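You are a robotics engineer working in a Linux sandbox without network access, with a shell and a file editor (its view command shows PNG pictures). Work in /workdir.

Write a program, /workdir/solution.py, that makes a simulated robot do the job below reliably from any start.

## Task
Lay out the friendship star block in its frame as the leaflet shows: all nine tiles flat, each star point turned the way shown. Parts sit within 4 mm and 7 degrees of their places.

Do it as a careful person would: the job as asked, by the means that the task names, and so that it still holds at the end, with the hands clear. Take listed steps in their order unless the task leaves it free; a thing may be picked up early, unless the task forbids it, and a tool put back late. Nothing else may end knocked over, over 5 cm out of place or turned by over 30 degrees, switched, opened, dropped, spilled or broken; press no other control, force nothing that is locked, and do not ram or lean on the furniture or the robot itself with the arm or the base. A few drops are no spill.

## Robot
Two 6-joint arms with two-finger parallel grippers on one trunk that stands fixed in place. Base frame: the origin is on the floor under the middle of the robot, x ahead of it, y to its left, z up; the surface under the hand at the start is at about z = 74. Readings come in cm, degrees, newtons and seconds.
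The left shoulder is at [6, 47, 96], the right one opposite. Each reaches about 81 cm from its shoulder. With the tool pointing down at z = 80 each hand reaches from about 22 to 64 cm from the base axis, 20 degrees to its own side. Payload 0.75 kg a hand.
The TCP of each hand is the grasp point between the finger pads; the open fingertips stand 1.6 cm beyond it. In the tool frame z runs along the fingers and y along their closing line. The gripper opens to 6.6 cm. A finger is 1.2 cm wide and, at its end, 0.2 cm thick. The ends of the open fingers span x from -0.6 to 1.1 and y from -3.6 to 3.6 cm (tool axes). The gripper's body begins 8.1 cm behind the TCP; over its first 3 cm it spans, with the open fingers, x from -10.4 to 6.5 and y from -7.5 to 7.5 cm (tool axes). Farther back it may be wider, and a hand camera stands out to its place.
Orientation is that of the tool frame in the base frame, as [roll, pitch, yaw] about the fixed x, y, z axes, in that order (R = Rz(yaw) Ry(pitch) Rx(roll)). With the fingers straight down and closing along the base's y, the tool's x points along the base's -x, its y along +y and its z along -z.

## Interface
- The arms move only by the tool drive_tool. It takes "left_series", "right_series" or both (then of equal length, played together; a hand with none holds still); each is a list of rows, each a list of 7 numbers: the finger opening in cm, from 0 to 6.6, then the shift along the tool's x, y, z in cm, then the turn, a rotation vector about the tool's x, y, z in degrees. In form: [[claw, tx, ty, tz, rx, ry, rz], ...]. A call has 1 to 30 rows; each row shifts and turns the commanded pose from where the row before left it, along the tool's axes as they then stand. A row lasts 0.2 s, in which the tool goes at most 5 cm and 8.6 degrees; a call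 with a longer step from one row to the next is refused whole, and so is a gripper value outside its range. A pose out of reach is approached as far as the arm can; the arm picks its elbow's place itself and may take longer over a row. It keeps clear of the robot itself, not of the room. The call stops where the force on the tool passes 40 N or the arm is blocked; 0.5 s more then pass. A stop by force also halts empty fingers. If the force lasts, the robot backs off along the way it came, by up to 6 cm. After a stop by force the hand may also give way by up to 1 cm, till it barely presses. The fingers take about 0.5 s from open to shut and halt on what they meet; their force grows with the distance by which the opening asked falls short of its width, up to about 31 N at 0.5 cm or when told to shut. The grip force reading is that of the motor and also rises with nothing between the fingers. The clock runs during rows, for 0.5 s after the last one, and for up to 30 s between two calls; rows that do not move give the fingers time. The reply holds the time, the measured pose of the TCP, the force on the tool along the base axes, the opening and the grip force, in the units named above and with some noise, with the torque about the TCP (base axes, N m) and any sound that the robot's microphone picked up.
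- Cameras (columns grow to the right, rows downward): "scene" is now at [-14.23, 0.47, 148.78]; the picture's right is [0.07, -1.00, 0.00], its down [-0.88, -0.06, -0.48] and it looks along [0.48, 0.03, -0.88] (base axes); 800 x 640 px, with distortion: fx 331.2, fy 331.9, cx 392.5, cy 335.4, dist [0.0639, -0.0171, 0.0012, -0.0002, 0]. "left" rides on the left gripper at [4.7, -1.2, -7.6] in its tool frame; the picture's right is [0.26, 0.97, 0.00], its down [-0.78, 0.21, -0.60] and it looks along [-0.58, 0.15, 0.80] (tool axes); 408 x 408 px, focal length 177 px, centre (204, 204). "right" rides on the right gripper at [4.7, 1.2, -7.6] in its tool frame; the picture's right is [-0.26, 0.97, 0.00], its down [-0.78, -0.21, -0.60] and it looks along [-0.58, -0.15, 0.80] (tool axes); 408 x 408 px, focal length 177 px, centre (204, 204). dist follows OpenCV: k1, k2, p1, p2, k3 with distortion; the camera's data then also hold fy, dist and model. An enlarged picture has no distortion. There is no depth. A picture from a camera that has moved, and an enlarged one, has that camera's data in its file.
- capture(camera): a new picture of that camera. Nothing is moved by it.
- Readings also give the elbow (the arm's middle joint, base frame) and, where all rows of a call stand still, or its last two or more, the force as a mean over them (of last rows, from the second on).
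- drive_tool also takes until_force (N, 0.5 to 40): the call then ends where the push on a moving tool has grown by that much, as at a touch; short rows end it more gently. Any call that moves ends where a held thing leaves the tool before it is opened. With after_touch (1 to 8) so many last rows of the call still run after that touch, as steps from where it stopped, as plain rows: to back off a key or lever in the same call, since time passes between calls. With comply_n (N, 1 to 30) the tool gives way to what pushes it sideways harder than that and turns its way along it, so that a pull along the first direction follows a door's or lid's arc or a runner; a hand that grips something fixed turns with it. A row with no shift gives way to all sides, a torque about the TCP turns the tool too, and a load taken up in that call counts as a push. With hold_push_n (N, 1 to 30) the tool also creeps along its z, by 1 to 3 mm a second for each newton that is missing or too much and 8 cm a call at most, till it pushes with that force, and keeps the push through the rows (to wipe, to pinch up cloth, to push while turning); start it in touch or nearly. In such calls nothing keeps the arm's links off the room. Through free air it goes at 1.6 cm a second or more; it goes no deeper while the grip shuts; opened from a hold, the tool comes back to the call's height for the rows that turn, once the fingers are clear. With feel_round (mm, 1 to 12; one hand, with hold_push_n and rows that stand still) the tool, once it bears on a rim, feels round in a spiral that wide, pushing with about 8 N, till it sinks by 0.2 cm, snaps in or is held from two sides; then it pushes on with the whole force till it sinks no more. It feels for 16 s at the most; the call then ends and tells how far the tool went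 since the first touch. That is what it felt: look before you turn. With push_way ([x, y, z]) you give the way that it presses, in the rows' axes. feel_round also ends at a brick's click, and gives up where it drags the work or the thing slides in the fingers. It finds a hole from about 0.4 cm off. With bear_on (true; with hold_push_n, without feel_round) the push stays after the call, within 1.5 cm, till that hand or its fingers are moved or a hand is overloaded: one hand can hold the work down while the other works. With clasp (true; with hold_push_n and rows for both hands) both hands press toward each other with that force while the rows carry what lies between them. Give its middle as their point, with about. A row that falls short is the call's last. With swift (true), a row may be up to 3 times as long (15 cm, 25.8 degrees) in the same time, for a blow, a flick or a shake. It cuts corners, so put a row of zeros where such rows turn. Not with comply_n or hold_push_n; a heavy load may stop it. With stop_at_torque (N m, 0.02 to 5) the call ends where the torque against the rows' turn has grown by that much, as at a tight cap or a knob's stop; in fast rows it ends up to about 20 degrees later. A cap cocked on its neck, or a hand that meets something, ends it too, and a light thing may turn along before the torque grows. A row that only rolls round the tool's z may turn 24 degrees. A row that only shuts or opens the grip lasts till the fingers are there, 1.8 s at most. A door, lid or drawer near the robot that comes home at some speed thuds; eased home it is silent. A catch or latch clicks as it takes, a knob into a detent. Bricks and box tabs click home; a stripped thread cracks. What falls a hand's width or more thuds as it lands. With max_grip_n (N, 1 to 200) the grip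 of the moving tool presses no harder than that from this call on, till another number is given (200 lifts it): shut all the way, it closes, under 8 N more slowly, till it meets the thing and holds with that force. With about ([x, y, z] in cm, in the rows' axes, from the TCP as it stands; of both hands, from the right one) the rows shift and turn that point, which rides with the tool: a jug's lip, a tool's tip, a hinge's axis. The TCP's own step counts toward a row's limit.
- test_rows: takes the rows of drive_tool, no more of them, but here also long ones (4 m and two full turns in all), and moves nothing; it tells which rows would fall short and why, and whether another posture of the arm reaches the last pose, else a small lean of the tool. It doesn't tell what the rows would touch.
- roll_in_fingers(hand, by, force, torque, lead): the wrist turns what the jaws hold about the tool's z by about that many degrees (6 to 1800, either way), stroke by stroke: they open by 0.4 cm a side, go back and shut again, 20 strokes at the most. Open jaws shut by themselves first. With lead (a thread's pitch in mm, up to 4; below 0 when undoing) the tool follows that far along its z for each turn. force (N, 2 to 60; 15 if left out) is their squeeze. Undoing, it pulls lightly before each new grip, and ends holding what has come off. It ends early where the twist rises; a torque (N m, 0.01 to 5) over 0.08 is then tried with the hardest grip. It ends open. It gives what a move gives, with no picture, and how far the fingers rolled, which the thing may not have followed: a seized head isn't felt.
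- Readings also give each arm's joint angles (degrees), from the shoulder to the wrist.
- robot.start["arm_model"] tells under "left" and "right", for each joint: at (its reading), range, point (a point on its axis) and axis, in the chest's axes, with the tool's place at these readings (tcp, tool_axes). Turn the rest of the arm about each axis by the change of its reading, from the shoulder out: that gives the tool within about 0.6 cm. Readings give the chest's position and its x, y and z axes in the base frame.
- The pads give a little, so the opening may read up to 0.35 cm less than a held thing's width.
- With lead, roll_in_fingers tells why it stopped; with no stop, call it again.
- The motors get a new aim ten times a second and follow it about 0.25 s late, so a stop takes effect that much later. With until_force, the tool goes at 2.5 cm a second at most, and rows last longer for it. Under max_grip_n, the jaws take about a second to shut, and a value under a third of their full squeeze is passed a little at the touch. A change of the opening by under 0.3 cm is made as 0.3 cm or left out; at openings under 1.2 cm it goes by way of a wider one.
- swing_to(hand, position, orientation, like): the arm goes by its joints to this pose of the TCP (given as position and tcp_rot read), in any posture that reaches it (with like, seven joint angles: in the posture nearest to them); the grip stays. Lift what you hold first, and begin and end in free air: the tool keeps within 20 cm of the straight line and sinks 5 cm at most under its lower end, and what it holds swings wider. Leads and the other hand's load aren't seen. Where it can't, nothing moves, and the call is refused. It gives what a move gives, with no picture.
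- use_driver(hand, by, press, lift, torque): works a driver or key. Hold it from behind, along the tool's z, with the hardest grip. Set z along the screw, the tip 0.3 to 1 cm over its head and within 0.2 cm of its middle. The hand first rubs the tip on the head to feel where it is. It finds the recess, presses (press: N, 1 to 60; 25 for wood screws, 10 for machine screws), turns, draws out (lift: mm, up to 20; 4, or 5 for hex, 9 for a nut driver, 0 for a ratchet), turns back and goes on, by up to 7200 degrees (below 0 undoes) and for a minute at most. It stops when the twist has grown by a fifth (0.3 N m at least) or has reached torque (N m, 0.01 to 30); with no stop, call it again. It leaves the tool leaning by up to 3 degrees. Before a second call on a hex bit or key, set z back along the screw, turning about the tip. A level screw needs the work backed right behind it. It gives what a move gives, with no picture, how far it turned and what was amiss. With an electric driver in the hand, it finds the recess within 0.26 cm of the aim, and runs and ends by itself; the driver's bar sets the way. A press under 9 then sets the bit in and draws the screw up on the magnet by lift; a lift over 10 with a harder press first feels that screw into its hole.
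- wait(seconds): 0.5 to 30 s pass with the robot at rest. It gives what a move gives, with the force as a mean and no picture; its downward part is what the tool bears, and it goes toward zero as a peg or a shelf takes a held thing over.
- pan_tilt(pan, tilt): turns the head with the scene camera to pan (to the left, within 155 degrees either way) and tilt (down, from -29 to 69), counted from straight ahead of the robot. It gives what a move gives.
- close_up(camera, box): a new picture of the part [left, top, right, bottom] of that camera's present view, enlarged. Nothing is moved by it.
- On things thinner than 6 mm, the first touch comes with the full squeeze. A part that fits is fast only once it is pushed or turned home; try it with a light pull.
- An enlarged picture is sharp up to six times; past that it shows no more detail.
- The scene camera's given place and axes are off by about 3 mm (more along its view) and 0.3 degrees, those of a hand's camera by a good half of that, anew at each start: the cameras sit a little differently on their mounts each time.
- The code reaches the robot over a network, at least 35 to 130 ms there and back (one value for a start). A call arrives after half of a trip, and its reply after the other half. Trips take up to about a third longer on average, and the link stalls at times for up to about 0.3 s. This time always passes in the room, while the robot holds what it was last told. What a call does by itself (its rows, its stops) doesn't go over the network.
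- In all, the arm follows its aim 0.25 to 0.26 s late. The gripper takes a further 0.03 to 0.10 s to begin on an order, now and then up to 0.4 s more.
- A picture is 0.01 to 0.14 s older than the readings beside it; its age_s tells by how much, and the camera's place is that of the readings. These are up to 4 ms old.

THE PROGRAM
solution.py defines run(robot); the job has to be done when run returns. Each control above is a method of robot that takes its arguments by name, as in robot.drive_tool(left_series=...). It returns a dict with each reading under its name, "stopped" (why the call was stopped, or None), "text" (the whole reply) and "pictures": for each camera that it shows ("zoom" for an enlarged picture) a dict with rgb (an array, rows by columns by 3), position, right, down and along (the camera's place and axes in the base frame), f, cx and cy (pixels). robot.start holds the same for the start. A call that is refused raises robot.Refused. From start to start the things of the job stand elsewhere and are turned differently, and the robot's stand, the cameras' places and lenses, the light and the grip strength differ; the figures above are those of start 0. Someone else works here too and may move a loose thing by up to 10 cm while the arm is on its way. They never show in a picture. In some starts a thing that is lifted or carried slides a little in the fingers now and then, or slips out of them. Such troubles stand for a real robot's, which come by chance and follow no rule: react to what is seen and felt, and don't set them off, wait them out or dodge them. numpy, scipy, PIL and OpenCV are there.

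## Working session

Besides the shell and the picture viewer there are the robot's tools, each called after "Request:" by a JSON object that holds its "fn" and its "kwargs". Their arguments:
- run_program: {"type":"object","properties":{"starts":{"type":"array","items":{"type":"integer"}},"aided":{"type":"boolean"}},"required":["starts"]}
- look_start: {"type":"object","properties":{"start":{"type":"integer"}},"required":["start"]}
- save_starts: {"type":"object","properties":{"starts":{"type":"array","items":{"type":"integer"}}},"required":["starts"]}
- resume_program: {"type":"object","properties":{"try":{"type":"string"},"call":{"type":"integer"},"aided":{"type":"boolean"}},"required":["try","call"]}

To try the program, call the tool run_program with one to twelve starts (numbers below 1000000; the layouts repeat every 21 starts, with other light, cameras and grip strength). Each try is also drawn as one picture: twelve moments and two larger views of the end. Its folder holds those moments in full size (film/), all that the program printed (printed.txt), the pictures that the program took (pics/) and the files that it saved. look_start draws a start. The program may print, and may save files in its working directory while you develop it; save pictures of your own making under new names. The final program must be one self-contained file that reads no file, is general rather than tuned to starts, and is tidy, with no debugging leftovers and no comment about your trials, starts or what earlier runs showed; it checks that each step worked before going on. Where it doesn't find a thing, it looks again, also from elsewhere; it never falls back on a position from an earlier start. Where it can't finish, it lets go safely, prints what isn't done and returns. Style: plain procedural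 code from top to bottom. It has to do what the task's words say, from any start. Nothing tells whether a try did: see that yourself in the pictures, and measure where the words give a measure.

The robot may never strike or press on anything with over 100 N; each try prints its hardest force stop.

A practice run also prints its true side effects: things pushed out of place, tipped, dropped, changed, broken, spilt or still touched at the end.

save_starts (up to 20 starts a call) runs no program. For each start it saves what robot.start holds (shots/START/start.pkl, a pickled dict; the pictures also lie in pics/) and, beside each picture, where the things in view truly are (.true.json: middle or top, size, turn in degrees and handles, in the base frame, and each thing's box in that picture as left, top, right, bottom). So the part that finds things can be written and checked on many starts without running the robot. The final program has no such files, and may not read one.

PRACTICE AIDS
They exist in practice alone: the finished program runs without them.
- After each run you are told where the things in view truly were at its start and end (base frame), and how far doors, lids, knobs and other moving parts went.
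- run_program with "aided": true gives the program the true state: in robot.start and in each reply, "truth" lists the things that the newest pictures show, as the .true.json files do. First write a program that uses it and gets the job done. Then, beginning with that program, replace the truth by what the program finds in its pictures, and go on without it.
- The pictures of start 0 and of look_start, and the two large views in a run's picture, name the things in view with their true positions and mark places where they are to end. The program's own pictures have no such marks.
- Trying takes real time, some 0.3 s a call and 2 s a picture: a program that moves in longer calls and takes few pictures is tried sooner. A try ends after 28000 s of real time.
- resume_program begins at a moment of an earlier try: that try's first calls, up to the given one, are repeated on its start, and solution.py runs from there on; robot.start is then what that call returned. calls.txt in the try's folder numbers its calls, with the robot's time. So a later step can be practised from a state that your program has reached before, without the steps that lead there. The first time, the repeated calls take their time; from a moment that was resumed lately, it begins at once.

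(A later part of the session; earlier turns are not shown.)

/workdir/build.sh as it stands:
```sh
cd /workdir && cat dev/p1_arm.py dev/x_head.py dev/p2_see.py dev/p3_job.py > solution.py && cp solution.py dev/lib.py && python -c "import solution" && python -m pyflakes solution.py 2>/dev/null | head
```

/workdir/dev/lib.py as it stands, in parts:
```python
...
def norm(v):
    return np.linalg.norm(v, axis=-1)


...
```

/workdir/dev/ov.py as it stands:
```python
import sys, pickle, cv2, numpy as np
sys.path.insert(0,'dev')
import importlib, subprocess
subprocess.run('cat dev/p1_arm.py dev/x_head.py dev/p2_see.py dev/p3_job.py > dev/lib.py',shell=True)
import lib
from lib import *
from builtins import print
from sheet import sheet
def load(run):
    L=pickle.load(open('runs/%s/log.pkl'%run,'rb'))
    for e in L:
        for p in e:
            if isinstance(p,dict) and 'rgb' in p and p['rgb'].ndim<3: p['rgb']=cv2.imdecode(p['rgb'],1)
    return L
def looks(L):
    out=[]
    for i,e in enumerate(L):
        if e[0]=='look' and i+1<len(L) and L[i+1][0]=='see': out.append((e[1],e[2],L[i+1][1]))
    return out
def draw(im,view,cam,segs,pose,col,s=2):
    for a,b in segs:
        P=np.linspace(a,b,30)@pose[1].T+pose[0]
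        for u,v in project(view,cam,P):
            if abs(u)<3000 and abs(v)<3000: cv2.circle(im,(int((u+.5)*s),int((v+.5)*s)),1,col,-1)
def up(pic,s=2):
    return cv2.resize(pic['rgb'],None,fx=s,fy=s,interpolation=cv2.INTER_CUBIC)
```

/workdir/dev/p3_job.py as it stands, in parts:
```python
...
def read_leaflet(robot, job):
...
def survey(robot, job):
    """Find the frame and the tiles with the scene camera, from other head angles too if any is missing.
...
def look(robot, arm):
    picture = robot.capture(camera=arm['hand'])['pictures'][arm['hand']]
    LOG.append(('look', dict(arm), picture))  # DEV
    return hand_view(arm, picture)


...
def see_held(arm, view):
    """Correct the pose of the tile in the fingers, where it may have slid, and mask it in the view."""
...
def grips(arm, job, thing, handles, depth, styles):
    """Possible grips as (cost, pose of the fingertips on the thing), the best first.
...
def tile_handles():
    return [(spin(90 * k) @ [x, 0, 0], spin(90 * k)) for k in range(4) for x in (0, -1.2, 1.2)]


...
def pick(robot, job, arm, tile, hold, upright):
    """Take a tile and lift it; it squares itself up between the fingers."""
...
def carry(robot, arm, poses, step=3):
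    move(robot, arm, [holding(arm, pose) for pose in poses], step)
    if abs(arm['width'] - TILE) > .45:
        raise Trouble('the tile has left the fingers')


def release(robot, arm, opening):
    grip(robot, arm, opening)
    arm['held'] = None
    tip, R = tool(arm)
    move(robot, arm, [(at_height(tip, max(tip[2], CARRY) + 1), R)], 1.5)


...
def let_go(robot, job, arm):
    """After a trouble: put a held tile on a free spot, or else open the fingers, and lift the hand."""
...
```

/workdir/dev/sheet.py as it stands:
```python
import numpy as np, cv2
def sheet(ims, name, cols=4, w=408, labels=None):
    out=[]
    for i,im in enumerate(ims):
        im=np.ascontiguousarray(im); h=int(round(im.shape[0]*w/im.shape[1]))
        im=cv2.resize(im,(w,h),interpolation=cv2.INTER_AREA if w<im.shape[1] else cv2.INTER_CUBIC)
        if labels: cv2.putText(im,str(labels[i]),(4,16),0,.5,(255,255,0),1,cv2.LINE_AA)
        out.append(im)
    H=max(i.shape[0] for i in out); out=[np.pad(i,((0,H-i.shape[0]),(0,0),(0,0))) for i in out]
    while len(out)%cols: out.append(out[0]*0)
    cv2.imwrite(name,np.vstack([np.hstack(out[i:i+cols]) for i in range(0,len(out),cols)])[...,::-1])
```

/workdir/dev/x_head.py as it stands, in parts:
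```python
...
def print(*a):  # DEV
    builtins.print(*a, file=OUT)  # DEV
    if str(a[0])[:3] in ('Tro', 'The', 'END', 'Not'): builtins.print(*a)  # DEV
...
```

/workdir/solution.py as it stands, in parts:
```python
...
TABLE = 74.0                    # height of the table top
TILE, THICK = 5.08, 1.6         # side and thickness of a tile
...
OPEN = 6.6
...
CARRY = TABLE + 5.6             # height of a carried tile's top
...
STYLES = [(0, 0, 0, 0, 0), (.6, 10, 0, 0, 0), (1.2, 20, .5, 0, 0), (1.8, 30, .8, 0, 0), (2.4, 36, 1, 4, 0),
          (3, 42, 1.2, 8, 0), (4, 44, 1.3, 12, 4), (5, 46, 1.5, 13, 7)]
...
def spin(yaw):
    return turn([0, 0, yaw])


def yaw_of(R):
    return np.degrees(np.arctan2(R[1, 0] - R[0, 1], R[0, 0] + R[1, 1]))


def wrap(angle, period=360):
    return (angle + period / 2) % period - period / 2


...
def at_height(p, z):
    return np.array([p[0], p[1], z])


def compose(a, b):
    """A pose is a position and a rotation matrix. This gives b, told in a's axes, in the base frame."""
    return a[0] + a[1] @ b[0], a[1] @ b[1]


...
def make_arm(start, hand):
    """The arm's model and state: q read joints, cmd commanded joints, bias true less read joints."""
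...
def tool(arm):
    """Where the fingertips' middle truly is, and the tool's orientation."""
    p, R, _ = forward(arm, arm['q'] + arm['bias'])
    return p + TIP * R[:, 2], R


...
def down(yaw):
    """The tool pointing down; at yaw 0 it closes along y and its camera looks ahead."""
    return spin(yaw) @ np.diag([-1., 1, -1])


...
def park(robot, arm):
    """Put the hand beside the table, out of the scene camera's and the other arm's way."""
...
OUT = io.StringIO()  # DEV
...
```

Request:
{"fn": "run_program", "kwargs": {"starts": [17,1,10,11,12,13], "aided": true}}

```text
start 17: the program ran to its end; ended at 418 s after 294 calls; force stops 0; side effects: none; picture: runs/015_start17/film.png
truly, at the start (base frame, cm): block frame middle [57.9, -14.8, 74.8], turned 88.0 degrees; corner tile middle [33.2, 11.2, 74.8], turned 123.0 degrees; star point tile middle [33.2, -29.2, 74.8], turned 33.0 degrees; corner tile middle [56.6, -39.6, 74.8], turned 40.0 degrees; star point tile middle [40.1, -8.9, 74.8], turned -104.0 degrees; centre tile middle [47.0, 26.7, 74.8], turned -16.0 degrees; star point tile middle [43.6, -35.1, 74.8], turned 119.0 degrees; corner tile middle [47.7, -48.3, 74.8], turned 141.0 degrees; star point tile middle [56.1, 15.1, 74.8], turned 59.0 degrees; corner tile middle [67.3, 10.5, 74.8], turned 14.0 degrees
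truly, at the end (base frame, cm): block frame middle [47.6, -19.6, 74.8], turned 84.0 degrees; corner tile middle [33.2, 11.2, 74.8], turned 123.0 degrees; star point tile middle [29.3, -28.8, 74.8], turned 38.0 degrees; corner tile middle [37.1, -32.4, 75.5], turned 20.0 degrees; star point tile middle [52.4, -19.9, 75.6], turned -95.0 degrees; centre tile middle [47.0, 26.7, 74.8], turned -16.0 degrees; star point tile middle [43.6, -35.1, 74.8], turned 118.0 degrees; corner tile middle [52.3, -25.3, 75.6], turned 175.0 degrees; star point tile middle [53.2, 16.3, 74.8], turned 59.0 degrees; corner tile middle [59.2, 25.0, 74.8], turned 29.0 degrees
Trouble: the frame is not where it was seen
Trouble: a move was stopped: stopped in row 13 (right hand): the held thing left the tool; the commanded pose is now the measured one
Trouble: test drop
Trouble: test drop
Trouble: a move was stopped: stopped in row 5 (right hand): the held thing left the tool; the commanded pose is now the measured one
Trouble: a corner tile cannot be gripped
Trouble: a corner tile cannot be gripped
Trouble: a corner tile cannot be gripped
Trouble: a corner tile cannot be gripped
Trouble: a corner tile cannot be gripped
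Trouble: a corner tile cannot be gripped
Trouble: a corner tile cannot be gripped
Trouble: a corner tile cannot be gripped
Trouble: a corner tile cannot be gripped
Trouble: a corner tile cannot be gripped
Trouble: a corner tile cannot be gripped
Trouble: a corner tile cannot be gripped
Trouble: a corner tile cannot be gripped
Trouble: a corner tile cannot be gripped
Trouble: a corner tile cannot be gripped
Trouble: a corner tile cannot be gripped
Trouble: a corner tile cannot be gripped
Trouble: a corner tile cannot be gripped
Trouble: a corner tile cannot be gripped
Trouble: a corner tile cannot be gripped
Not done: 7 of the nine tiles are not in their places.
END laid 2

start 1: the program ran to its end; ended at 1079 s after 771 calls; force stops 0; side effects: none; picture: runs/015_start1/film.png
truly, at the start (base frame, cm): block frame middle [45.8, -5.2, 74.8], turned 78.0 degrees; corner tile middle [65.2, 10.9, 74.8], turned -113.0 degrees; star point tile middle [46.1, -28.6, 74.8], turned 47.0 degrees; corner tile middle [41.3, -37.5, 74.8], turned 74.0 degrees; star point tile middle [70.5, 23.9, 74.8], turned -18.0 degrees; centre tile middle [62.6, -14.3, 74.8], turned 88.0 degrees; star point tile middle [58.0, -29.3, 74.8], turned -106.0 degrees; corner tile middle [60.3, -37.0, 74.8], turned -99.0 degrees; star point tile middle [61.3, 23.1, 74.8], turned 89.0 degrees; corner tile middle [39.3, 28.0, 74.8], turned 97.0 degrees
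truly, at the end (base frame, cm): block frame middle [43.4, -4.9, 74.8], turned 78.0 degrees; corner tile middle [37.4, -8.9, 75.6], turned 168.0 degrees; star point tile middle [42.4, -10.0, 75.6], turned 168.0 degrees; corner tile middle [47.4, -11.1, 75.6], turned 78.0 degrees; star point tile middle [38.5, -4.0, 75.6], turned 78.0 degrees; centre tile middle [43.5, -5.0, 75.6], turned -12.0 degrees; star point tile middle [48.4, -6.1, 75.6], turned -102.0 degrees; corner tile middle [49.5, -1.2, 75.6], turned -102.0 degrees; star point tile middle [44.5, -0.1, 75.6], turned -12.0 degrees; corner tile middle [39.4, 1.0, 75.6], turned -12.0 degrees
Trouble: test drop
Trouble: test drop
Trouble: test drop
Trouble: the frame and nine tiles are not all seen
Trouble: test drop
Trouble: a move was stopped: stopped in row 17 (right hand): the held thing left the tool; the commanded pose is now the measured one
Trouble: a move was stopped: stopped in row 6 (right hand): the held thing left the tool; the commanded pose is now the measured one
Trouble: test drop
Trouble: test drop
Trouble: test drop
Trouble: test drop
Trouble: a move was stopped: stopped in row 2 (right hand): the held thing left the tool; the commanded pose is now the measured one
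Trouble: test drop
The block is laid: all nine tiles lie flat in the frame as the leaflet shows.
END laid 9

start 10: the program ran to its end; ended at 288 s after 229 calls; force stops 0; side effects: none; picture: runs/015_start10/film.png
truly, at the start (base frame, cm): block frame middle [53.1, -5.8, 74.8], turned -83.0 degrees; corner tile middle [35.6, 11.7, 74.8], turned -123.0 degrees; star point tile middle [56.7, -42.2, 74.8], turned -64.0 degrees; corner tile middle [51.7, -32.1, 74.8], turned 17.0 degrees; star point tile middle [45.0, 17.5, 74.8], turned -138.0 degrees; centre tile middle [56.6, 16.3, 74.8], turned -19.0 degrees; star point tile middle [31.5, -18.7, 74.8], turned -158.0 degrees; corner tile middle [66.1, -32.4, 74.8], turned 177.0 degrees; star point tile middle [40.6, 34.6, 74.8], turned -164.0 degrees; corner tile middle [65.8, 26.7, 74.8], turned -85.0 degrees; star block leaflet middle [80.2, -6.4, 87.3], turned -93.0 degrees
truly, at the end (base frame, cm): block frame middle [44.0, -15.4, 74.8], turned -86.0 degrees; corner tile middle [35.6, 11.7, 74.8], turned -123.0 degrees; star point tile middle [56.7, -42.2, 74.8], turned -64.0 degrees; corner tile middle [52.7, -31.7, 74.8], turned 17.0 degrees; star point tile middle [45.0, 17.5, 74.8], turned -138.0 degrees; centre tile middle [55.1, 19.3, 74.8], turned -17.0 degrees; star point tile middle [27.5, -22.9, 74.8], turned -157.0 degrees; corner tile middle [49.8, -33.9, 75.9], turned -167.0 degrees; star point tile middle [40.6, 34.6, 74.8], turned -164.0 degrees; corner tile middle [59.1, 28.2, 74.8], turned -85.0 degrees
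Trouble: the hand does not come down where it should
Trouble: test drop
Trouble: a corner tile cannot be gripped
Trouble: a corner tile cannot be gripped
Trouble: a corner tile cannot be gripped
Trouble: a corner tile cannot be gripped
Trouble: a corner tile cannot be gripped
Trouble: a corner tile cannot be gripped
Trouble: a corner tile cannot be gripped
Trouble: a corner tile cannot be gripped
Trouble: a corner tile cannot be gripped
Trouble: a corner tile cannot be gripped
Trouble: a corner tile cannot be gripped
Trouble: a corner tile cannot be gripped
Trouble: a corner tile cannot be gripped
Trouble: a corner tile cannot be gripped
Trouble: a corner tile cannot be gripped
Trouble: a corner tile cannot be gripped
Trouble: a corner tile cannot be gripped
Trouble: a corner tile cannot be gripped
Trouble: a corner tile cannot be gripped
Trouble: a corner tile cannot be gripped
Trouble: a corner tile cannot be gripped
Trouble: a corner tile cannot be gripped
Trouble: a corner tile cannot be gripped
Not done: 9 of the nine tiles are not in their places.
END laid 0

start 11: the program ran to its end; ended at 674 s after 550 calls; force stops 0; side effects: none; picture: runs/015_start11/film.png
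truly, at the start (base frame, cm): block frame middle [54.9, 2.2, 74.8], turned -93.0 degrees; corner tile middle [54.4, 34.4, 74.8], turned 89.0 degrees; star point tile middle [56.1, -31.5, 74.8], turned -55.0 degrees; corner tile middle [46.7, -29.7, 74.8], turned 121.0 degrees; star point tile middle [50.0, 23.6, 74.8], turned 104.0 degrees; centre tile middle [31.5, 1.9, 74.8], turned -175.0 degrees; star point tile middle [44.0, -18.0, 74.8], turned 2.0 degrees; corner tile middle [52.6, -18.6, 74.8], turned 17.0 degrees; star point tile middle [35.1, 10.6, 74.8], turned 103.0 degrees; corner tile middle [59.8, 19.4, 74.8], turned 113.0 degrees
truly, at the end (base frame, cm): block frame middle [44.8, 15.8, 74.8], turned -94.0 degrees; corner tile middle [50.0, 20.7, 75.6], turned 86.0 degrees; star point tile middle [56.1, -31.5, 74.8], turned -55.0 degrees; corner tile middle [46.7, -29.7, 74.8], turned 121.0 degrees; star point tile middle [49.5, 15.6, 75.6], turned -94.0 degrees; centre tile middle [31.5, 1.9, 74.8], turned -175.0 degrees; star point tile middle [44.0, -18.0, 74.8], turned 2.0 degrees; corner tile middle [52.6, -18.6, 74.8], turned 17.0 degrees; star point tile middle [41.3, 37.2, 76.5], turned -99.0 degrees; corner tile middle [49.2, 10.5, 75.6], turned 176.0 degrees
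Trouble: test drop
Trouble: test drop
Trouble: the fingers missed the point
Trouble: the point is not where it was seen
Trouble: the fingers missed the point
Trouble: test drop
Trouble: the point is not where it was seen
Trouble: a corner tile cannot be gripped
Trouble: the frame and nine tiles are not all seen
Trouble: the frame and nine tiles are not all seen
Trouble: the frame and nine tiles are not all seen
Trouble: the frame and nine tiles are not all seen
Trouble: the frame and nine tiles are not all seen
Trouble: the frame and nine tiles are not all seen
Trouble: the frame and nine tiles are not all seen
Trouble: the frame and nine tiles are not all seen
Trouble: the frame and nine tiles are not all seen
Trouble: the frame and nine tiles are not all seen
Trouble: a corner tile cannot be gripped
Trouble: a None tile cannot be gripped
Trouble: the frame and nine tiles are not all seen
Trouble: the frame and nine tiles are not all seen
Trouble: a None tile cannot be gripped
Trouble: a None tile cannot be gripped
Trouble: the frame and nine tiles are not all seen
Not done: 6 of the nine tiles are not in their places.
END laid 3

start 12: the program ran to its end; ended at 612 s after 517 calls; force stops 0; side effects: none; picture: runs/015_start12/film.png
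truly, at the start (base frame, cm): block frame middle [39.8, -7.4, 74.8], turned -172.0 degrees; corner tile middle [50.0, 26.6, 74.8], turned 30.0 degrees; star point tile middle [33.7, -30.0, 74.8], turned 11.0 degrees; corner tile middle [60.2, -13.5, 74.8], turned -94.0 degrees; star point tile middle [57.8, 5.5, 74.8], turned 37.0 degrees; centre tile middle [54.1, 17.7, 74.8], turned -112.0 degrees; star point tile middle [41.8, -32.5, 74.8], turned -137.0 degrees; corner tile middle [68.0, -37.3, 74.8], turned 173.0 degrees; star point tile middle [34.8, 28.1, 74.8], turned 63.0 degrees; corner tile middle [64.6, 20.3, 74.8], turned 81.0 degrees
truly, at the end (base frame, cm): block frame middle [38.5, -11.7, 74.8], turned -173.0 degrees; corner tile middle [50.0, 26.6, 74.8], turned 30.0 degrees; star point tile middle [33.7, -30.0, 74.8], turned 11.0 degrees; corner tile middle [42.8, -9.6, 77.2], turned -80.0 degrees; star point tile middle [47.1, 9.3, 74.8], turned 33.0 degrees; centre tile middle [54.1, 17.7, 74.8], turned -112.0 degrees; star point tile middle [43.1, -10.6, 75.6], turned -84.0 degrees; corner tile middle [44.3, -16.2, 75.6], turned -173.0 degrees; star point tile middle [34.8, 28.1, 74.8], turned 63.0 degrees; corner tile middle [60.0, 31.7, 74.8], turned 90.0 degrees
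Trouble: test drop
Trouble: a move was stopped: stopped in row 5 (right hand): the held thing left the tool; the commanded pose is now the measured one
Trouble: test drop
Trouble: the frame and nine tiles are not all seen
Trouble: the frame and nine tiles are not all seen
Trouble: the frame and nine tiles are not all seen
Trouble: the frame and nine tiles are not all seen
Trouble: the frame and nine tiles are not all seen
Trouble: the frame and nine tiles are not all seen
Trouble: the frame and nine tiles are not all seen
Trouble: the frame and nine tiles are not all seen
Trouble: the frame and nine tiles are not all seen
Trouble: the frame and nine tiles are not all seen
Trouble: the frame and nine tiles are not all seen
Trouble: the frame and nine tiles are not all seen
Trouble: the frame and nine tiles are not all seen
Trouble: the frame and nine tiles are not all seen
Trouble: the frame and nine tiles are not all seen
Trouble: the frame and nine tiles are not all seen
Trouble: the frame and nine tiles are not all seen
Trouble: the frame and nine tiles are not all seen
Trouble: the frame and nine tiles are not all seen
Trouble: the frame and nine tiles are not all seen
Trouble: the frame and nine tiles are not all seen
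Trouble: the frame and nine tiles are not all seen
Not done: 7 of the nine tiles are not in their places.
END laid 2

start 13: the program ran to its end; ended at 262 s after 186 calls; force stops 0; side effects: none; picture: runs/015_start13/film.png
truly, at the start (base frame, cm): block frame middle [57.4, -0.8, 74.8], turned -88.0 degrees; corner tile middle [32.1, 29.8, 74.8], turned -110.0 degrees; star point tile middle [42.7, -25.0, 74.8], turned 100.0 degrees; corner tile middle [54.1, -26.5, 74.8], turned -114.0 degrees; star point tile middle [29.8, -5.4, 74.8], turned 141.0 degrees; centre tile middle [60.2, 22.9, 74.8], turned 11.0 degrees; star point tile middle [65.7, -19.6, 74.8], turned 0.0 degrees; corner tile middle [48.1, -40.8, 74.8], turned -178.0 degrees; star point tile middle [37.4, 11.3, 74.8], turned -71.0 degrees; corner tile middle [62.7, 32.0, 74.8], turned 57.0 degrees
truly, at the end (base frame, cm): block frame middle [40.7, -13.0, 74.8], turned -89.0 degrees; corner tile middle [32.1, 29.8, 74.8], turned -110.0 degrees; star point tile middle [42.1, -31.0, 74.8], turned 92.0 degrees; corner tile middle [39.5, -34.7, 75.9], turned -89.0 degrees; star point tile middle [27.1, 4.8, 74.8], turned 148.0 degrees; centre tile middle [56.8, 23.0, 74.8], turned 10.0 degrees; star point tile middle [60.9, -34.7, 74.8], turned -12.0 degrees; corner tile middle [48.1, -40.8, 74.8], turned -178.0 degrees; star point tile middle [37.4, 11.3, 74.8], turned -71.0 degrees; corner tile middle [59.8, 33.9, 74.8], turned 58.0 degrees
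Trouble: test drop
Trouble: the frame and nine tiles are not all seen
Trouble: a corner tile cannot be gripped
Trouble: the place to push at is out of reach
Trouble: a corner tile cannot be gripped
Trouble: a corner tile cannot be gripped
Trouble: a corner tile cannot be gripped
Trouble: a corner tile cannot be gripped
Trouble: a corner tile cannot be gripped
Trouble: a corner tile cannot be gripped
Trouble: a corner tile cannot be gripped
Trouble: a corner tile cannot be gripped
Trouble: a corner tile cannot be gripped
Trouble: a corner tile cannot be gripped
Trouble: a corner tile cannot be gripped
Trouble: a corner tile cannot be gripped
Trouble: a corner tile cannot be gripped
Trouble: a corner tile cannot be gripped
Trouble: a corner tile cannot be gripped
Trouble: a corner tile cannot be gripped
Trouble: a corner tile cannot be gripped
Trouble: a corner tile cannot be gripped
Trouble: a corner tile cannot be gripped
Trouble: a corner tile cannot be gripped
Trouble: a corner tile cannot be gripped
Not done: 9 of the nine tiles are not in their places.
END laid 0
```

```bash
cd /workdir && for s in 17 10 11 12 13 1; do echo "== $s"; grep "^DROP\|^settled\|^Trouble\|^nudge" runs/015_start$s/log.txt | uniq | cut -c1-150 | head -$([ $s = 1 ] && echo 30 || echo 14); done; cat > dev/t26.py <<'EOF'
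from ov import *
ims=[];lab=[]
for r in sys.argv[1:]:
    L=load(r); Z=[e[1] for e in L if e[0]=='zoom']
    ims.append(Z[-2]['rgb'][150:500]); lab.append(r)
sheet(ims,'/tmp/a.png',2,800,lab)
EOF
python dev/t26.py 015_start17 015_start10 015_start11 015_start12 015_start13
```

```text
== 17
Trouble: the frame is not where it was seen
Trouble: a move was stopped: stopped in row 13 (right hand): the held thing left the tool; the commanded pose is now the measured one
settled corner askew [ 43.7  -13.83  76.8 ] [ 8.58  1.54 -0.  ] 35.4 score 0.99
DROP (np.int64(0), np.int64(1)) [ 53.63 -26.04  76.4 ] [53.5, -25.9, 77.2] 12.0 0 shift [ 0.53 -0.42  0.  ]
Trouble: test drop
settled point askew [ 54.47 -26.27  77.2 ] [ 0.16 -0.05 -0.  ] 12.6 score 1.00
DROP (np.int64(0), np.int64(2)) [ 40.17 -32.97  75.6 ] [39.9, -32.6, 76.2] 43.0 27 shift [ 0.48 -0.59  0.  ]
Trouble: test drop
settled corner askew [ 39.93 -33.03  76.6 ] [ -2.99 -17.06  -0.  ] 38.0 score 0.73
Trouble: a move was stopped: stopped in row 5 (right hand): the held thing left the tool; the commanded pose is now the measured one
settled corner askew [ 37.09 -32.84  76.1 ] [  4.8  -14.49  -0.  ] 19.5 score 0.92
Trouble: a corner tile cannot be gripped
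settled corner askew [ 37.09 -32.84  76.1 ] [  4.82 -14.48   0.  ] 19.5 score 0.92
Trouble: a corner tile cannot be gripped
== 10
Trouble: the hand does not come down where it should
DROP (np.int64(0), np.int64(0)) [ 49.34 -30.22  75.6 ] [49.8, -29.3, 76.0] 8.0 29 shift [-0.05  0.58  0.  ]
Trouble: test drop
settled corner askew [ 49.43 -29.21  76.25] [-12.8   -8.21   0.  ] 14.7 score 0.76
settled corner askew [ 73.47 -18.59  76.15] [-2.95 11.46  0.  ] -9.5 score 0.71
settled corner askew [ 49.   -34.19  75.9 ] [ 1.53 -8.5   0.  ] 3.9 score 0.75
settled corner askew [ 73.42 -18.37  76.15] [-2.74 11.45  0.  ] -9.5 score 0.71
Trouble: a corner tile cannot be gripped
settled corner askew [ 48.96 -34.17  75.95] [ 1.55 -8.67  0.  ] 4.0 score 0.75
settled corner askew [ 73.42 -18.38  76.15] [-2.84 11.45  0.  ] -9.6 score 0.71
Trouble: a corner tile cannot be gripped
settled corner askew [ 48.97 -34.17  75.95] [ 1.57 -8.69 -0.  ] 4.0 score 0.75
settled corner askew [ 73.42 -18.37  76.15] [-3.   11.48 -0.  ] -9.5 score 0.71
Trouble: a corner tile cannot be gripped
== 11
DROP (np.int64(0), np.int64(0)) [25.39 15.61 75.6 ] [25.2, 15.3, 76.4] 50.0 0 shift [0.22 0.37 0.  ]
Trouble: test drop
settled corner askew [25.03 15.58 77.2 ] [0. 0. 0.] -40.1 score 1.00
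DROP (np.int64(0), np.int64(1)) [40.76 37.56 75.6 ] [40.8, 37.4, 76.1] 74.0 25 shift [0.4  0.34 0.  ]
Trouble: test drop
settled point askew [40.46 37.34 77.1 ] [-4.7  -9.41 -0.  ] -7.1 score 0.77
Trouble: the fingers missed the point
settled point askew [42.51 30.27 76.2 ] [ -4.91 -11.66   0.  ] 3.3 score 0.63
Trouble: the point is not where it was seen
settled point askew [42.51 30.27 76.2 ] [ -4.81 -11.78  -0.  ] 3.4 score 0.63
Trouble: the fingers missed the point
settled point table [45.35 30.68 75.6 ] [0. 0. 0.] 5.0 score 1.00
settled point floor [49.84 15.74 76.4 ] [0. 0. 0.] -4.8 score 1.00
DROP (np.int64(0), np.int64(2)) [48.27 22.97 76.4 ] [48.2, 22.6, 77.2] 87.0 0 shift [0.64 0.42 0.  ]
== 12
DROP (np.int64(0), np.int64(0)) [ 41.37 -31.64  75.6 ] [40.9, -31.5, 76.4] 14.0 0 shift [0.53 0.28 0.  ]
Trouble: test drop
settled corner askew [ 40.87 -31.59  77.2 ] [0. 0. 0.] 14.0 score 0.99
Trouble: a move was stopped: stopped in row 5 (right hand): the held thing left the tool; the commanded pose is now the measured one
settled point askew [ 35.7 -42.3  77.2] [0. 0. 0.] 30.8 score 1.00
DROP (np.int64(0), np.int64(2)) [43.45 -9.61 76.4 ] [42.8, -9.6, 77.2] 10.0 0 shift [0.89 0.29 0.  ]
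Trouble: test drop
Trouble: the frame and nine tiles are not all seen
== 13
DROP (np.int64(0), np.int64(0)) [ 39.94 -34.59  75.6 ] [39.5, -34.7, 75.9] 1.0 29 shift [ 0.28 -0.71  0.  ]
Trouble: test drop
Trouble: the frame and nine tiles are not all seen
settled corner askew [ 75.72 -19.03  76.1 ] [-2.22 11.18 -0.  ] -9.3 score 0.71
Trouble: a corner tile cannot be gripped
settled corner askew [ 75.73 -19.03  76.1 ] [-2.53 11.08 -0.  ] -9.3 score 0.71
nudge [ 34.6  -10.65   1.95] [0.   3.27 0.  ]
Trouble: the place to push at is out of reach
settled corner askew [ 75.72 -19.03  76.1 ] [-2.4  11.12  0.  ] -9.3 score 0.71
Trouble: a corner tile cannot be gripped
settled corner askew [ 75.72 -19.03  76.1 ] [-2.35 11.12 -0.  ] -9.4 score 0.71
Trouble: a corner tile cannot be gripped
settled corner askew [ 75.72 -19.03  76.1 ] [-2.24 11.21 -0.  ] -9.3 score 0.71
Trouble: a corner tile cannot be gripped
== 1
DROP (np.int64(0), np.int64(0)) [ 38.   -39.32  75.6 ] [38.1, -39.9, 76.1] 17.0 24 shift [ 0.85 -0.06  0.  ]
Trouble: test drop
settled corner askew [ 37.68 -39.18  77.  ] [ 6.4  -7.15  0.  ] 7.9 score 0.79
DROP (np.int64(0), np.int64(1)) [ 32.66 -26.25  75.6 ] [32.1, -25.8, 76.0] 65.0 26 shift [ 1.06 -0.3   0.  ]
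Trouble: test drop
settled point askew [ 32.08 -25.52  76.65] [-10.06 -17.35  -0.  ] -22.8 score 0.75
DROP (np.int64(0), np.int64(2)) [ 35.01 -31.87  75.6 ] [35.4, -32.1, 76.2] 73.0 29 shift [ 1.26 -0.48  0.  ]
Trouble: test drop
Trouble: the frame and nine tiles are not all seen
settled corner askew [ 35.32 -32.09  76.95] [12.1  5.4 -0. ] -16.1 score 0.70
DROP (np.int64(1), np.int64(0)) [ 42.69 -16.01  76.4 ] [42.1, -15.7, 76.9] 52.0 26 shift [ 1.28 -0.46  0.  ]
Trouble: test drop
settled point askew [ 42.34 -15.64  77.55] [ -4.04 -21.51  -0.  ] -40.9 score 0.72
Trouble: a move was stopped: stopped in row 17 (right hand): the held thing left the tool; the commanded pose is now the measured one
settled point askew [ 39.24 -18.25  76.95] [-11.45 -12.25  -0.  ] -42.4 score 0.75
Trouble: a move was stopped: stopped in row 6 (right hand): the held thing left the tool; the commanded pose is now the measured one
DROP (np.int64(1), np.int64(1)) [ 46.44 -19.78  76.4 ] [46.0, -19.8, 77.2] 64.0 0 shift [ 1.22 -0.49  0.  ]
Trouble: test drop
settled centre askew [ 46.48 -19.83  78.  ] [ 0.42 -0.51 -0.  ] -25.2 score 1.00
DROP (np.int64(1), np.int64(2)) [ 40.65 -11.46  76.4 ] [40.4, -11.7, 77.2] 56.0 0 shift [ 1.   -0.45  0.  ]
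Trouble: test drop
settled point askew [ 40.66 -11.7   78.  ] [0. 0. 0.] -34.0 score 0.98
DROP (np.int64(2), np.int64(0)) [ 47.57 -17.03  76.4 ] [47.4, -17.3, 77.2] 45.0 0 shift [ 1.01 -0.45  0.  ]
Trouble: test drop
settled corner askew [ 47.68 -17.29  78.  ] [-0.01 -0.1  -0.  ] 44.6 score 1.00
DROP (np.int64(2), np.int64(1)) [41.65 -8.39 76.4 ] [41.5, -8.8, 77.2] 10.0 0 shift [ 0.97 -0.41  0.  ]
Trouble: test drop
settled point askew [41.74 -8.76 78.  ] [0. 0. 0.] 9.8 score 0.95
Trouble: a move was stopped: stopped in row 2 (right hand): the held thing left the tool; the commanded pose is now the measured one
settled point askew [ 36.55 -10.92  77.05] [ -3.25 -17.26   0.  ] -8.3 score 0.75
```

View /tmp/a.png

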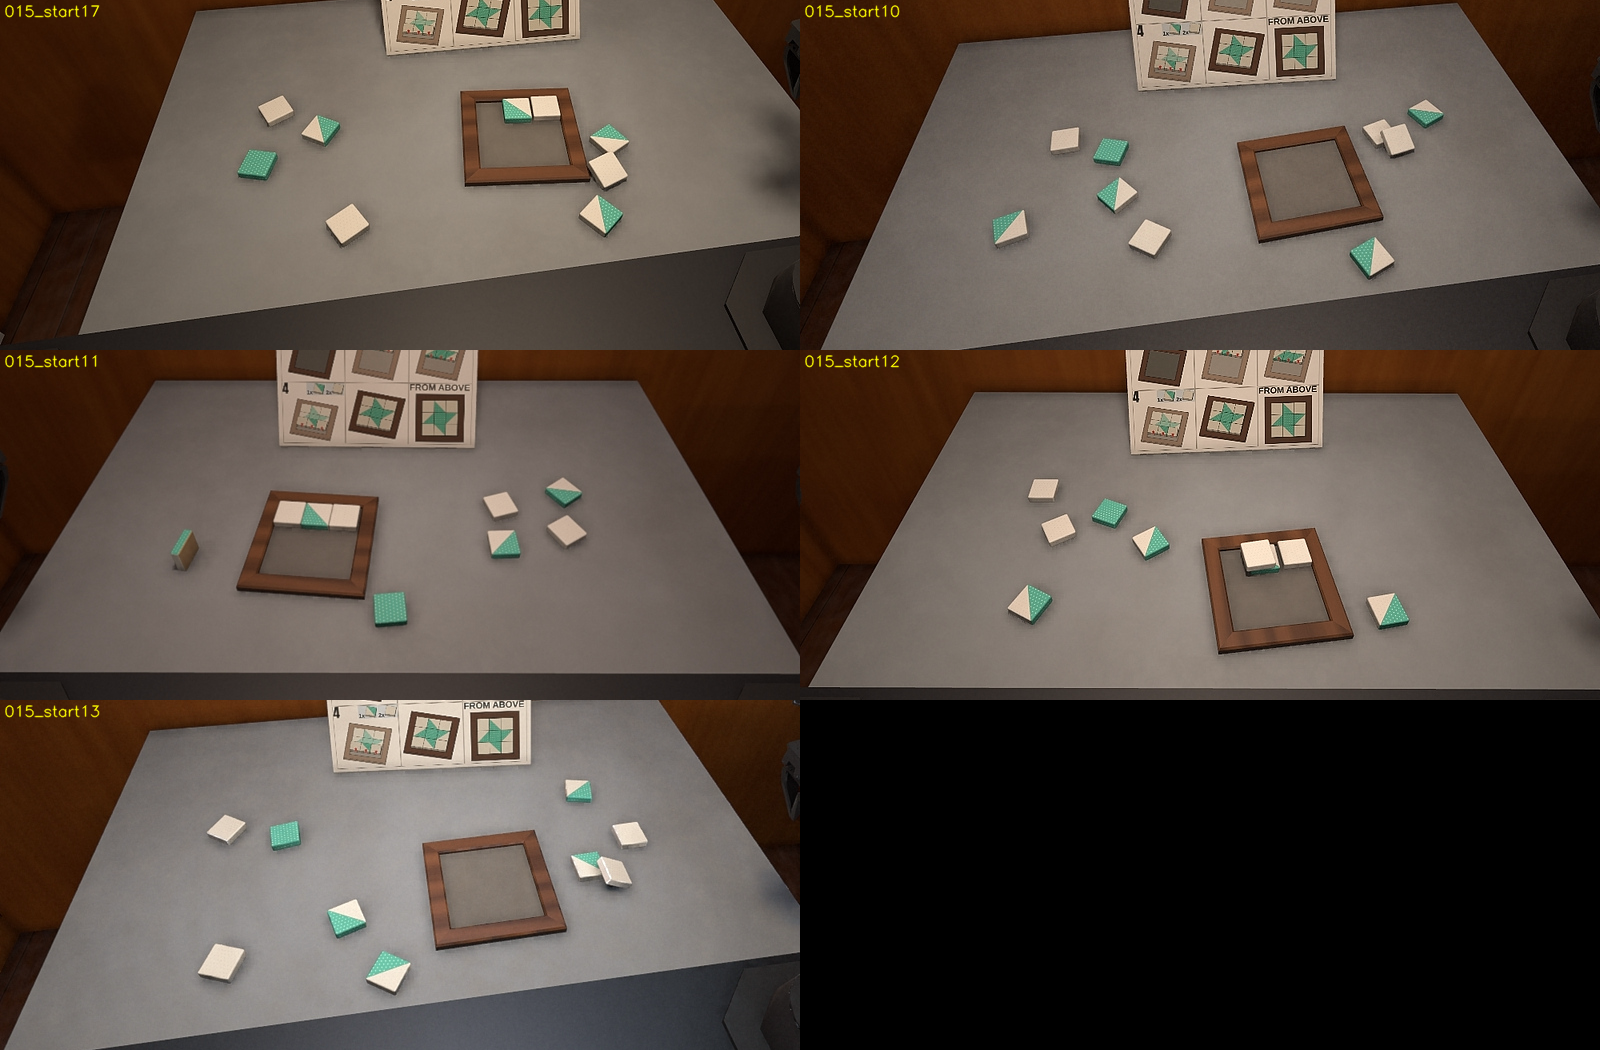

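```bash
cd /workdir && for s in 17 1 12 10 11 13; do echo "== $s"; python - runs/015_start$s/log.txt <<'EOF'
import sys,re,numpy as np
mode=None;out=[]
for l in open(sys.argv[1]):
    if l.startswith('shift'): mode='S'+('a' if float(re.findall(r'\[(.*?)\]',l)[0].split()[2])>75.7 else ''); first=True
    if l.startswith('lay'): mode='L'; first=True
    if l.startswith('   grip'): g=float(re.findall(r'\[(.*?)\]',l)[0].split()[2])
    if 'left the tool' in l: out.append('%s:SLIP(g%.2f)'%(mode,g))
    if l.startswith('   held') and first:
        first=False
        v=[np.array(x.split(),float) for x in re.findall(r'\[(.*?)\]',l)]
        out.append('%s:%.2f,%.2f,r%.0f'%(mode,v[2][0],v[2][2],norm(v[3]) if 0 else np.linalg.norm(v[3])))
print(' '.join(out))
EOF
done; grep -B12 -A3 "is not where" runs/015_start17/log.txt | cut -c1-170 | head -20
```

```text
== 17
S:-0.05,-0.10,r0 S:-0.13,-0.01,r0 S:0.02,0.03,r0 S:0.74,0.06,r0 L:SLIP(g-0.08) Sa:-0.05,-0.01,r0 L:-0.10,-0.03,r0 Sa:-0.04,0.01,r0 L:-0.03,0.01,r0 Sa:-0.07,-0.12,r0 L:SLIP(g-0.06)
== 1
S:0.15,0.04,r0 S:-0.17,-0.07,r0 S:-0.16,-0.00,r0 S:-0.22,-0.09,r0 S:-0.15,-0.03,r0 Sa:-0.16,0.00,r0 L:-0.11,0.01,r0 Sa:-0.25,-0.01,r0 L:-0.05,-0.03,r0 Sa:-0.08,0.12,r0 L:0.05,0.01,r0 Sa:-0.11,-0.01,r0 L:SLIP(g-0.02) Sa:0.07,-0.05,r0 Sa:SLIP(g-0.03) L:0.03,0.02,r0 Sa:-0.19,0.13,r0 L:-0.04,-0.06,r0 S:-0.12,-0.10,r0 Sa:-0.10,0.02,r0 L:-0.07,0.03,r0 S:-0.12,-0.05,r0 Sa:-0.08,0.01,r0 L:-0.07,-0.02,r0 S:0.04,-0.02,r0 Sa:-0.08,0.07,r0 L:SLIP(g-0.04) Sa:0.01,-0.02,r0 L:-0.05,0.07,r0 S:0.00,-0.02,r0 Sa:-0.14,0.17,r0 L:-0.00,0.05,r0
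== 12
S:-0.04,0.00,r0 S:-0.08,-0.01,r0 S:-0.23,-0.13,r0 S:-0.06,-0.06,r0 Sa:-0.03,0.06,r0 L:-0.10,-0.04,r0 L:SLIP(g0.01) Sa:-0.01,0.02,r0 L:-0.02,-0.05,r0
== 10
S:-0.02,0.03,r0 S:0.04,-0.02,r0 S:0.00,0.04,r0 S:-0.03,-0.01,r0 Sa:0.54,0.06,r0
== 11
S:-0.03,-0.02,r0 S:-0.18,0.00,r0 S:-0.10,-0.04,r0 Sa:-0.22,0.01,r0 L:0.02,-0.04,r0 L:0.06,-0.01,r0 Sa:0.04,0.03,r0 L:-0.01,-0.04,r0
== 13
S:-0.10,0.02,r0 S:-0.06,-0.02,r0 S:-0.05,0.03,r0 S:-0.20,-0.03,r0 S:0.05,0.07,r0
shift right point [ 32.87 -29.24  75.6 ] to [ 29.  -29.   75.6] cost 0.0
   see point True [0.89 1.   0.94 0.94] [ 0.06 -0.07  0.  ] -0.3 bias [ 0.07  0.1   0.05  0.08  0.17 -0.12]
   lower 0 [ 0.03 -0.11  0.14] trim -0.05
      sank [-0.03 -0.14 -0.05]
   grip 4.96 [ 0.   -0.09 -0.05]
   held [0.22 0.88 0.94 0.86 1.  ] [ 0.07 -0.02 -1.06] [-0.13 -0.02 -0.01] [ 0.   -0.14  0.01] 4.97
survey [ 0.05 -0.17] [ 57.77 -14.83] -2.0 9 
pull [ 57.77 -14.83  74.  ] [ 47. -20.  74.] [ 0.25 -9.19  0.92]
   see frame False [0.35 0.   0.   0.   0.   0.   0.   0.  ] [-0.38  0.01 -0.  ] -0.1 bias [ 0.02 -0.01 -0.1  -0.11 -0.28  0.01]
   see frame False [0.45 0.   0.   0.   0.12 0.   0.12 0.  ] [-0.4   0.01 -0.  ] -0.3 bias [ 0.02  0.03 -0.07 -0.19 -0.21 -0.11]
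   see frame False [0.   0.   0.   0.   0.   0.   0.06 0.  ] [ 0.46 -0.02 -0.  ] 0.1 bias [ 0.09  0.09  0.11  0.33  0.62 -0.38]
   see frame False [0.29 0.   0.   0.   0.   0.   0.   0.  ] [-0.35  0.01 -0.  ] -0.1 bias [ 0.01 -0.04 -0.09 -0.11 -0.29  0.01]
Trouble: the frame is not where it was seen
survey [ 0.05 -0.17] [57.74 -8.6 ] -5.1 9 
pull [57.74 -8.6  74.  ] [ 47. -20.  74.] [ 0.25 -9.19  0.92]
   see frame True [1.   0.   0.   1.   0.66 0.   0.   0.84] [ 0.08 -0.15  0.  ] 0.5 bias [ 0.07  0.17  0.06 -0.66 -0.57  0.61]
```

```bash
cd /workdir && sh build.sh && cat > /tmp/exp.py <<'EOF'


def run(robot):
    job = dict(arms=[make_arm(robot.start, hand) for hand in ('left', 'right')], arm=None, twist=None, home=None,
               yaw=0, shift=np.zeros(3), missed=np.zeros(3), untouched=[], laid=0, nudges=0)
    for arm in job['arms']:
        park(robot, arm)
    job['twist'] = read_leaflet(robot, job)
    survey(robot, job)
    arm = job['arms'][0]
    res = {}
    tile = min(job['tiles'], key=lambda t: norm(t['pose'][0][:2] - [40, 35]))
    for n in range(36):
        depth = (.66, .85, 1.05)[n % 3]
        try:
            if tile is None:
                let_go(robot, job, arm); park(robot, arm); survey(robot, job)
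                tile = min(job['tiles'], key=lambda t: min(norm(t['pose'][0] - u['pose'][0]) for u in job['untouched']) < 2)
            hold = grips(arm, job, tile, tile_handles()[::3], depth, STYLES[:1])[0][1]
            pick(robot, job, arm, tile, hold, .16)
            R = compose(tool(arm), arm['held'])[1]
            p = np.array([32, 52, CARRY])
            sgn = np.sign(wrap(yaw_of(tool(arm)[1] @ down(0))))
            carry(robot, arm, [(p + [18, 0, 1], spin(-70 * sgn) @ R)])
            h0 = arm['held']
            see_held(arm, look(robot, arm))
            R = compose(tool(arm), arm['held'])[1]
            res.setdefault(depth, []).append('%.2f' % (arm['held'][0][2] - h0[0][2]))
            carry(robot, arm, [(p, R)])
            carry(robot, arm, [(at_height(p, TABLE + THICK - .1), R)], .8)
            now = compose(tool(arm), arm['held'])
            tile['pose'] = at_height(now[0], TABLE + THICK), spin(yaw_of(now[1]))
            release(robot, arm, OPEN)
        except (Trouble, IndexError) as t:
            res.setdefault(depth, []).append('SLIP' + str(t)[34:37] if 'left the' in str(t) else 'x')
            tile = None
    for k, v in res.items():
        builtins.print(k, ' '.join(v))
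    open('log.txt', 'w').write(OUT.getvalue())
EOF
cat /tmp/exp.py >> solution.py; sed -i '/see_held(arm, look(robot, arm))  # DEV/d' dev/p3_job.py
```

```text
(no output)
```

Request:
{"fn": "run_program", "kwargs": {"starts": [1,15,12], "aided": true}}

```text
start 1: the program ran to its end; ended at 664 s after 502 calls; force stops 0; side effects: none; picture: runs/016_start1/film.png
truly, at the start (base frame, cm): block frame middle [45.8, -5.2, 74.8], turned 78.0 degrees; corner tile middle [65.2, 10.9, 74.8], turned -113.0 degrees; star point tile middle [46.1, -28.6, 74.8], turned 47.0 degrees; corner tile middle [41.3, -37.5, 74.8], turned 74.0 degrees; star point tile middle [70.5, 23.9, 74.8], turned -18.0 degrees; centre tile middle [62.6, -14.3, 74.8], turned 88.0 degrees; star point tile middle [58.0, -29.3, 74.8], turned -106.0 degrees; corner tile middle [60.3, -37.0, 74.8], turned -99.0 degrees; star point tile middle [61.3, 23.1, 74.8], turned 89.0 degrees; corner tile middle [39.3, 28.0, 74.8], turned 97.0 degrees
truly, at the end (base frame, cm): block frame middle [45.8, -5.2, 74.8], turned 78.0 degrees; corner tile middle [65.2, 10.9, 74.8], turned -113.0 degrees; star point tile middle [46.1, -28.6, 74.8], turned 47.0 degrees; corner tile middle [41.3, -37.5, 74.8], turned 74.0 degrees; star point tile middle [70.5, 23.9, 74.8], turned -18.0 degrees; centre tile middle [62.6, -14.3, 74.8], turned 88.0 degrees; star point tile middle [58.0, -29.3, 74.8], turned -106.0 degrees; corner tile middle [60.3, -37.0, 74.8], turned -99.0 degrees; star point tile middle [61.3, 23.1, 74.8], turned 89.0 degrees; corner tile middle [32.4, 52.2, 74.8], turned 163.0 degrees
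0.66 0.02 -0.03 -0.04 0.00 -0.00 -0.02 -0.05 0.08 -0.02 -0.02 -0.03 -0.05
0.85 -0.04 -0.02 -0.00 0.03 -0.01 -0.00 0.00 -0.01 0.03 -0.02 0.12 -0.02
1.05 -0.02 -0.00 -0.01 0.00 0.01 0.02 -0.01 -0.01 0.02 0.00 -0.00 -0.01

start 15: the program ran to its end; ended at 638 s after 511 calls; force stops 0; side effects: none; picture: runs/016_start15/film.png
truly, at the start (base frame, cm): block frame middle [60.7, -4.6, 74.8], turned 91.0 degrees; corner tile middle [67.5, 12.3, 74.8], turned 103.0 degrees; star point tile middle [44.5, -18.5, 74.8], turned -1.0 degrees; corner tile middle [50.9, -33.1, 74.8], turned 61.0 degrees; star point tile middle [51.2, 24.1, 74.8], turned -43.0 degrees; centre tile middle [35.3, -6.1, 74.8], turned 74.0 degrees; star point tile middle [29.5, -34.7, 74.8], turned 78.0 degrees; corner tile middle [61.0, -26.7, 74.8], turned -20.0 degrees; star point tile middle [44.0, 34.5, 74.8], turned 76.0 degrees; corner tile middle [64.5, 25.3, 74.8], turned 120.0 degrees
truly, at the end (base frame, cm): block frame middle [60.7, -4.6, 74.8], turned 91.0 degrees; corner tile middle [67.5, 12.3, 74.8], turned 103.0 degrees; star point tile middle [44.5, -18.5, 74.8], turned -1.0 degrees; corner tile middle [50.9, -33.1, 74.8], turned 61.0 degrees; star point tile middle [51.2, 24.1, 74.8], turned -43.0 degrees; centre tile middle [35.3, -6.1, 74.8], turned 74.0 degrees; star point tile middle [29.5, -34.7, 74.8], turned 78.0 degrees; corner tile middle [61.0, -26.7, 74.8], turned -20.0 degrees; star point tile middle [32.0, 52.2, 74.8], turned 61.0 degrees; corner tile middle [64.5, 25.3, 74.8], turned 120.0 degrees
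0.66 -0.04 0.15 -0.00 -0.00 0.00 0.01 0.00 0.02 0.06 0.02 0.01 SLIP 4  0.01
0.85 0.00 SLIP 6  -0.00 -0.00 0.09 0.02 0.01 0.01 0.02 0.01 0.02 -0.02 0.03
1.05 -0.02 -0.01 -0.01 0.01 0.02 0.02 0.10 0.00 0.03 0.02 0.01 0.02

start 12: the program ran to its end; ended at 647 s after 514 calls; force stops 0; side effects: none; picture: runs/016_start12/film.png
truly, at the start (base frame, cm): block frame middle [39.8, -7.4, 74.8], turned -172.0 degrees; corner tile middle [50.0, 26.6, 74.8], turned 30.0 degrees; star point tile middle [33.7, -30.0, 74.8], turned 11.0 degrees; corner tile middle [60.2, -13.5, 74.8], turned -94.0 degrees; star point tile middle [57.8, 5.5, 74.8], turned 37.0 degrees; centre tile middle [54.1, 17.7, 74.8], turned -112.0 degrees; star point tile middle [41.8, -32.5, 74.8], turned -137.0 degrees; corner tile middle [68.0, -37.3, 74.8], turned 173.0 degrees; star point tile middle [34.8, 28.1, 74.8], turned 63.0 degrees; corner tile middle [64.6, 20.3, 74.8], turned 81.0 degrees
truly, at the end (base frame, cm): block frame middle [39.8, -7.4, 74.8], turned -172.0 degrees; corner tile middle [50.0, 26.6, 74.8], turned 30.0 degrees; star point tile middle [33.7, -30.0, 74.8], turned 11.0 degrees; corner tile middle [60.2, -13.5, 74.8], turned -94.0 degrees; star point tile middle [57.8, 5.5, 74.8], turned 37.0 degrees; centre tile middle [54.1, 17.7, 74.8], turned -112.0 degrees; star point tile middle [41.8, -32.5, 74.8], turned -137.0 degrees; corner tile middle [68.0, -37.3, 74.8], turned 173.0 degrees; star point tile middle [32.2, 52.7, 74.8], turned 51.0 degrees; corner tile middle [64.6, 20.3, 74.8], turned 81.0 degrees
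0.66 0.01 0.01 -0.00 0.00 0.00 0.12 SLIP 1  0.11 0.06 0.05 0.01 0.01 0.03
0.85 0.00 SLIP 4  -0.02 0.21 SLIP 6  -0.00 0.00 0.00 0.01 0.05 -0.00 0.03 0.02 0.05
1.05 0.03 0.17 0.03 0.01 0.00 -0.01 0.05 0.02 0.02 0.01 0.03 0.06
```

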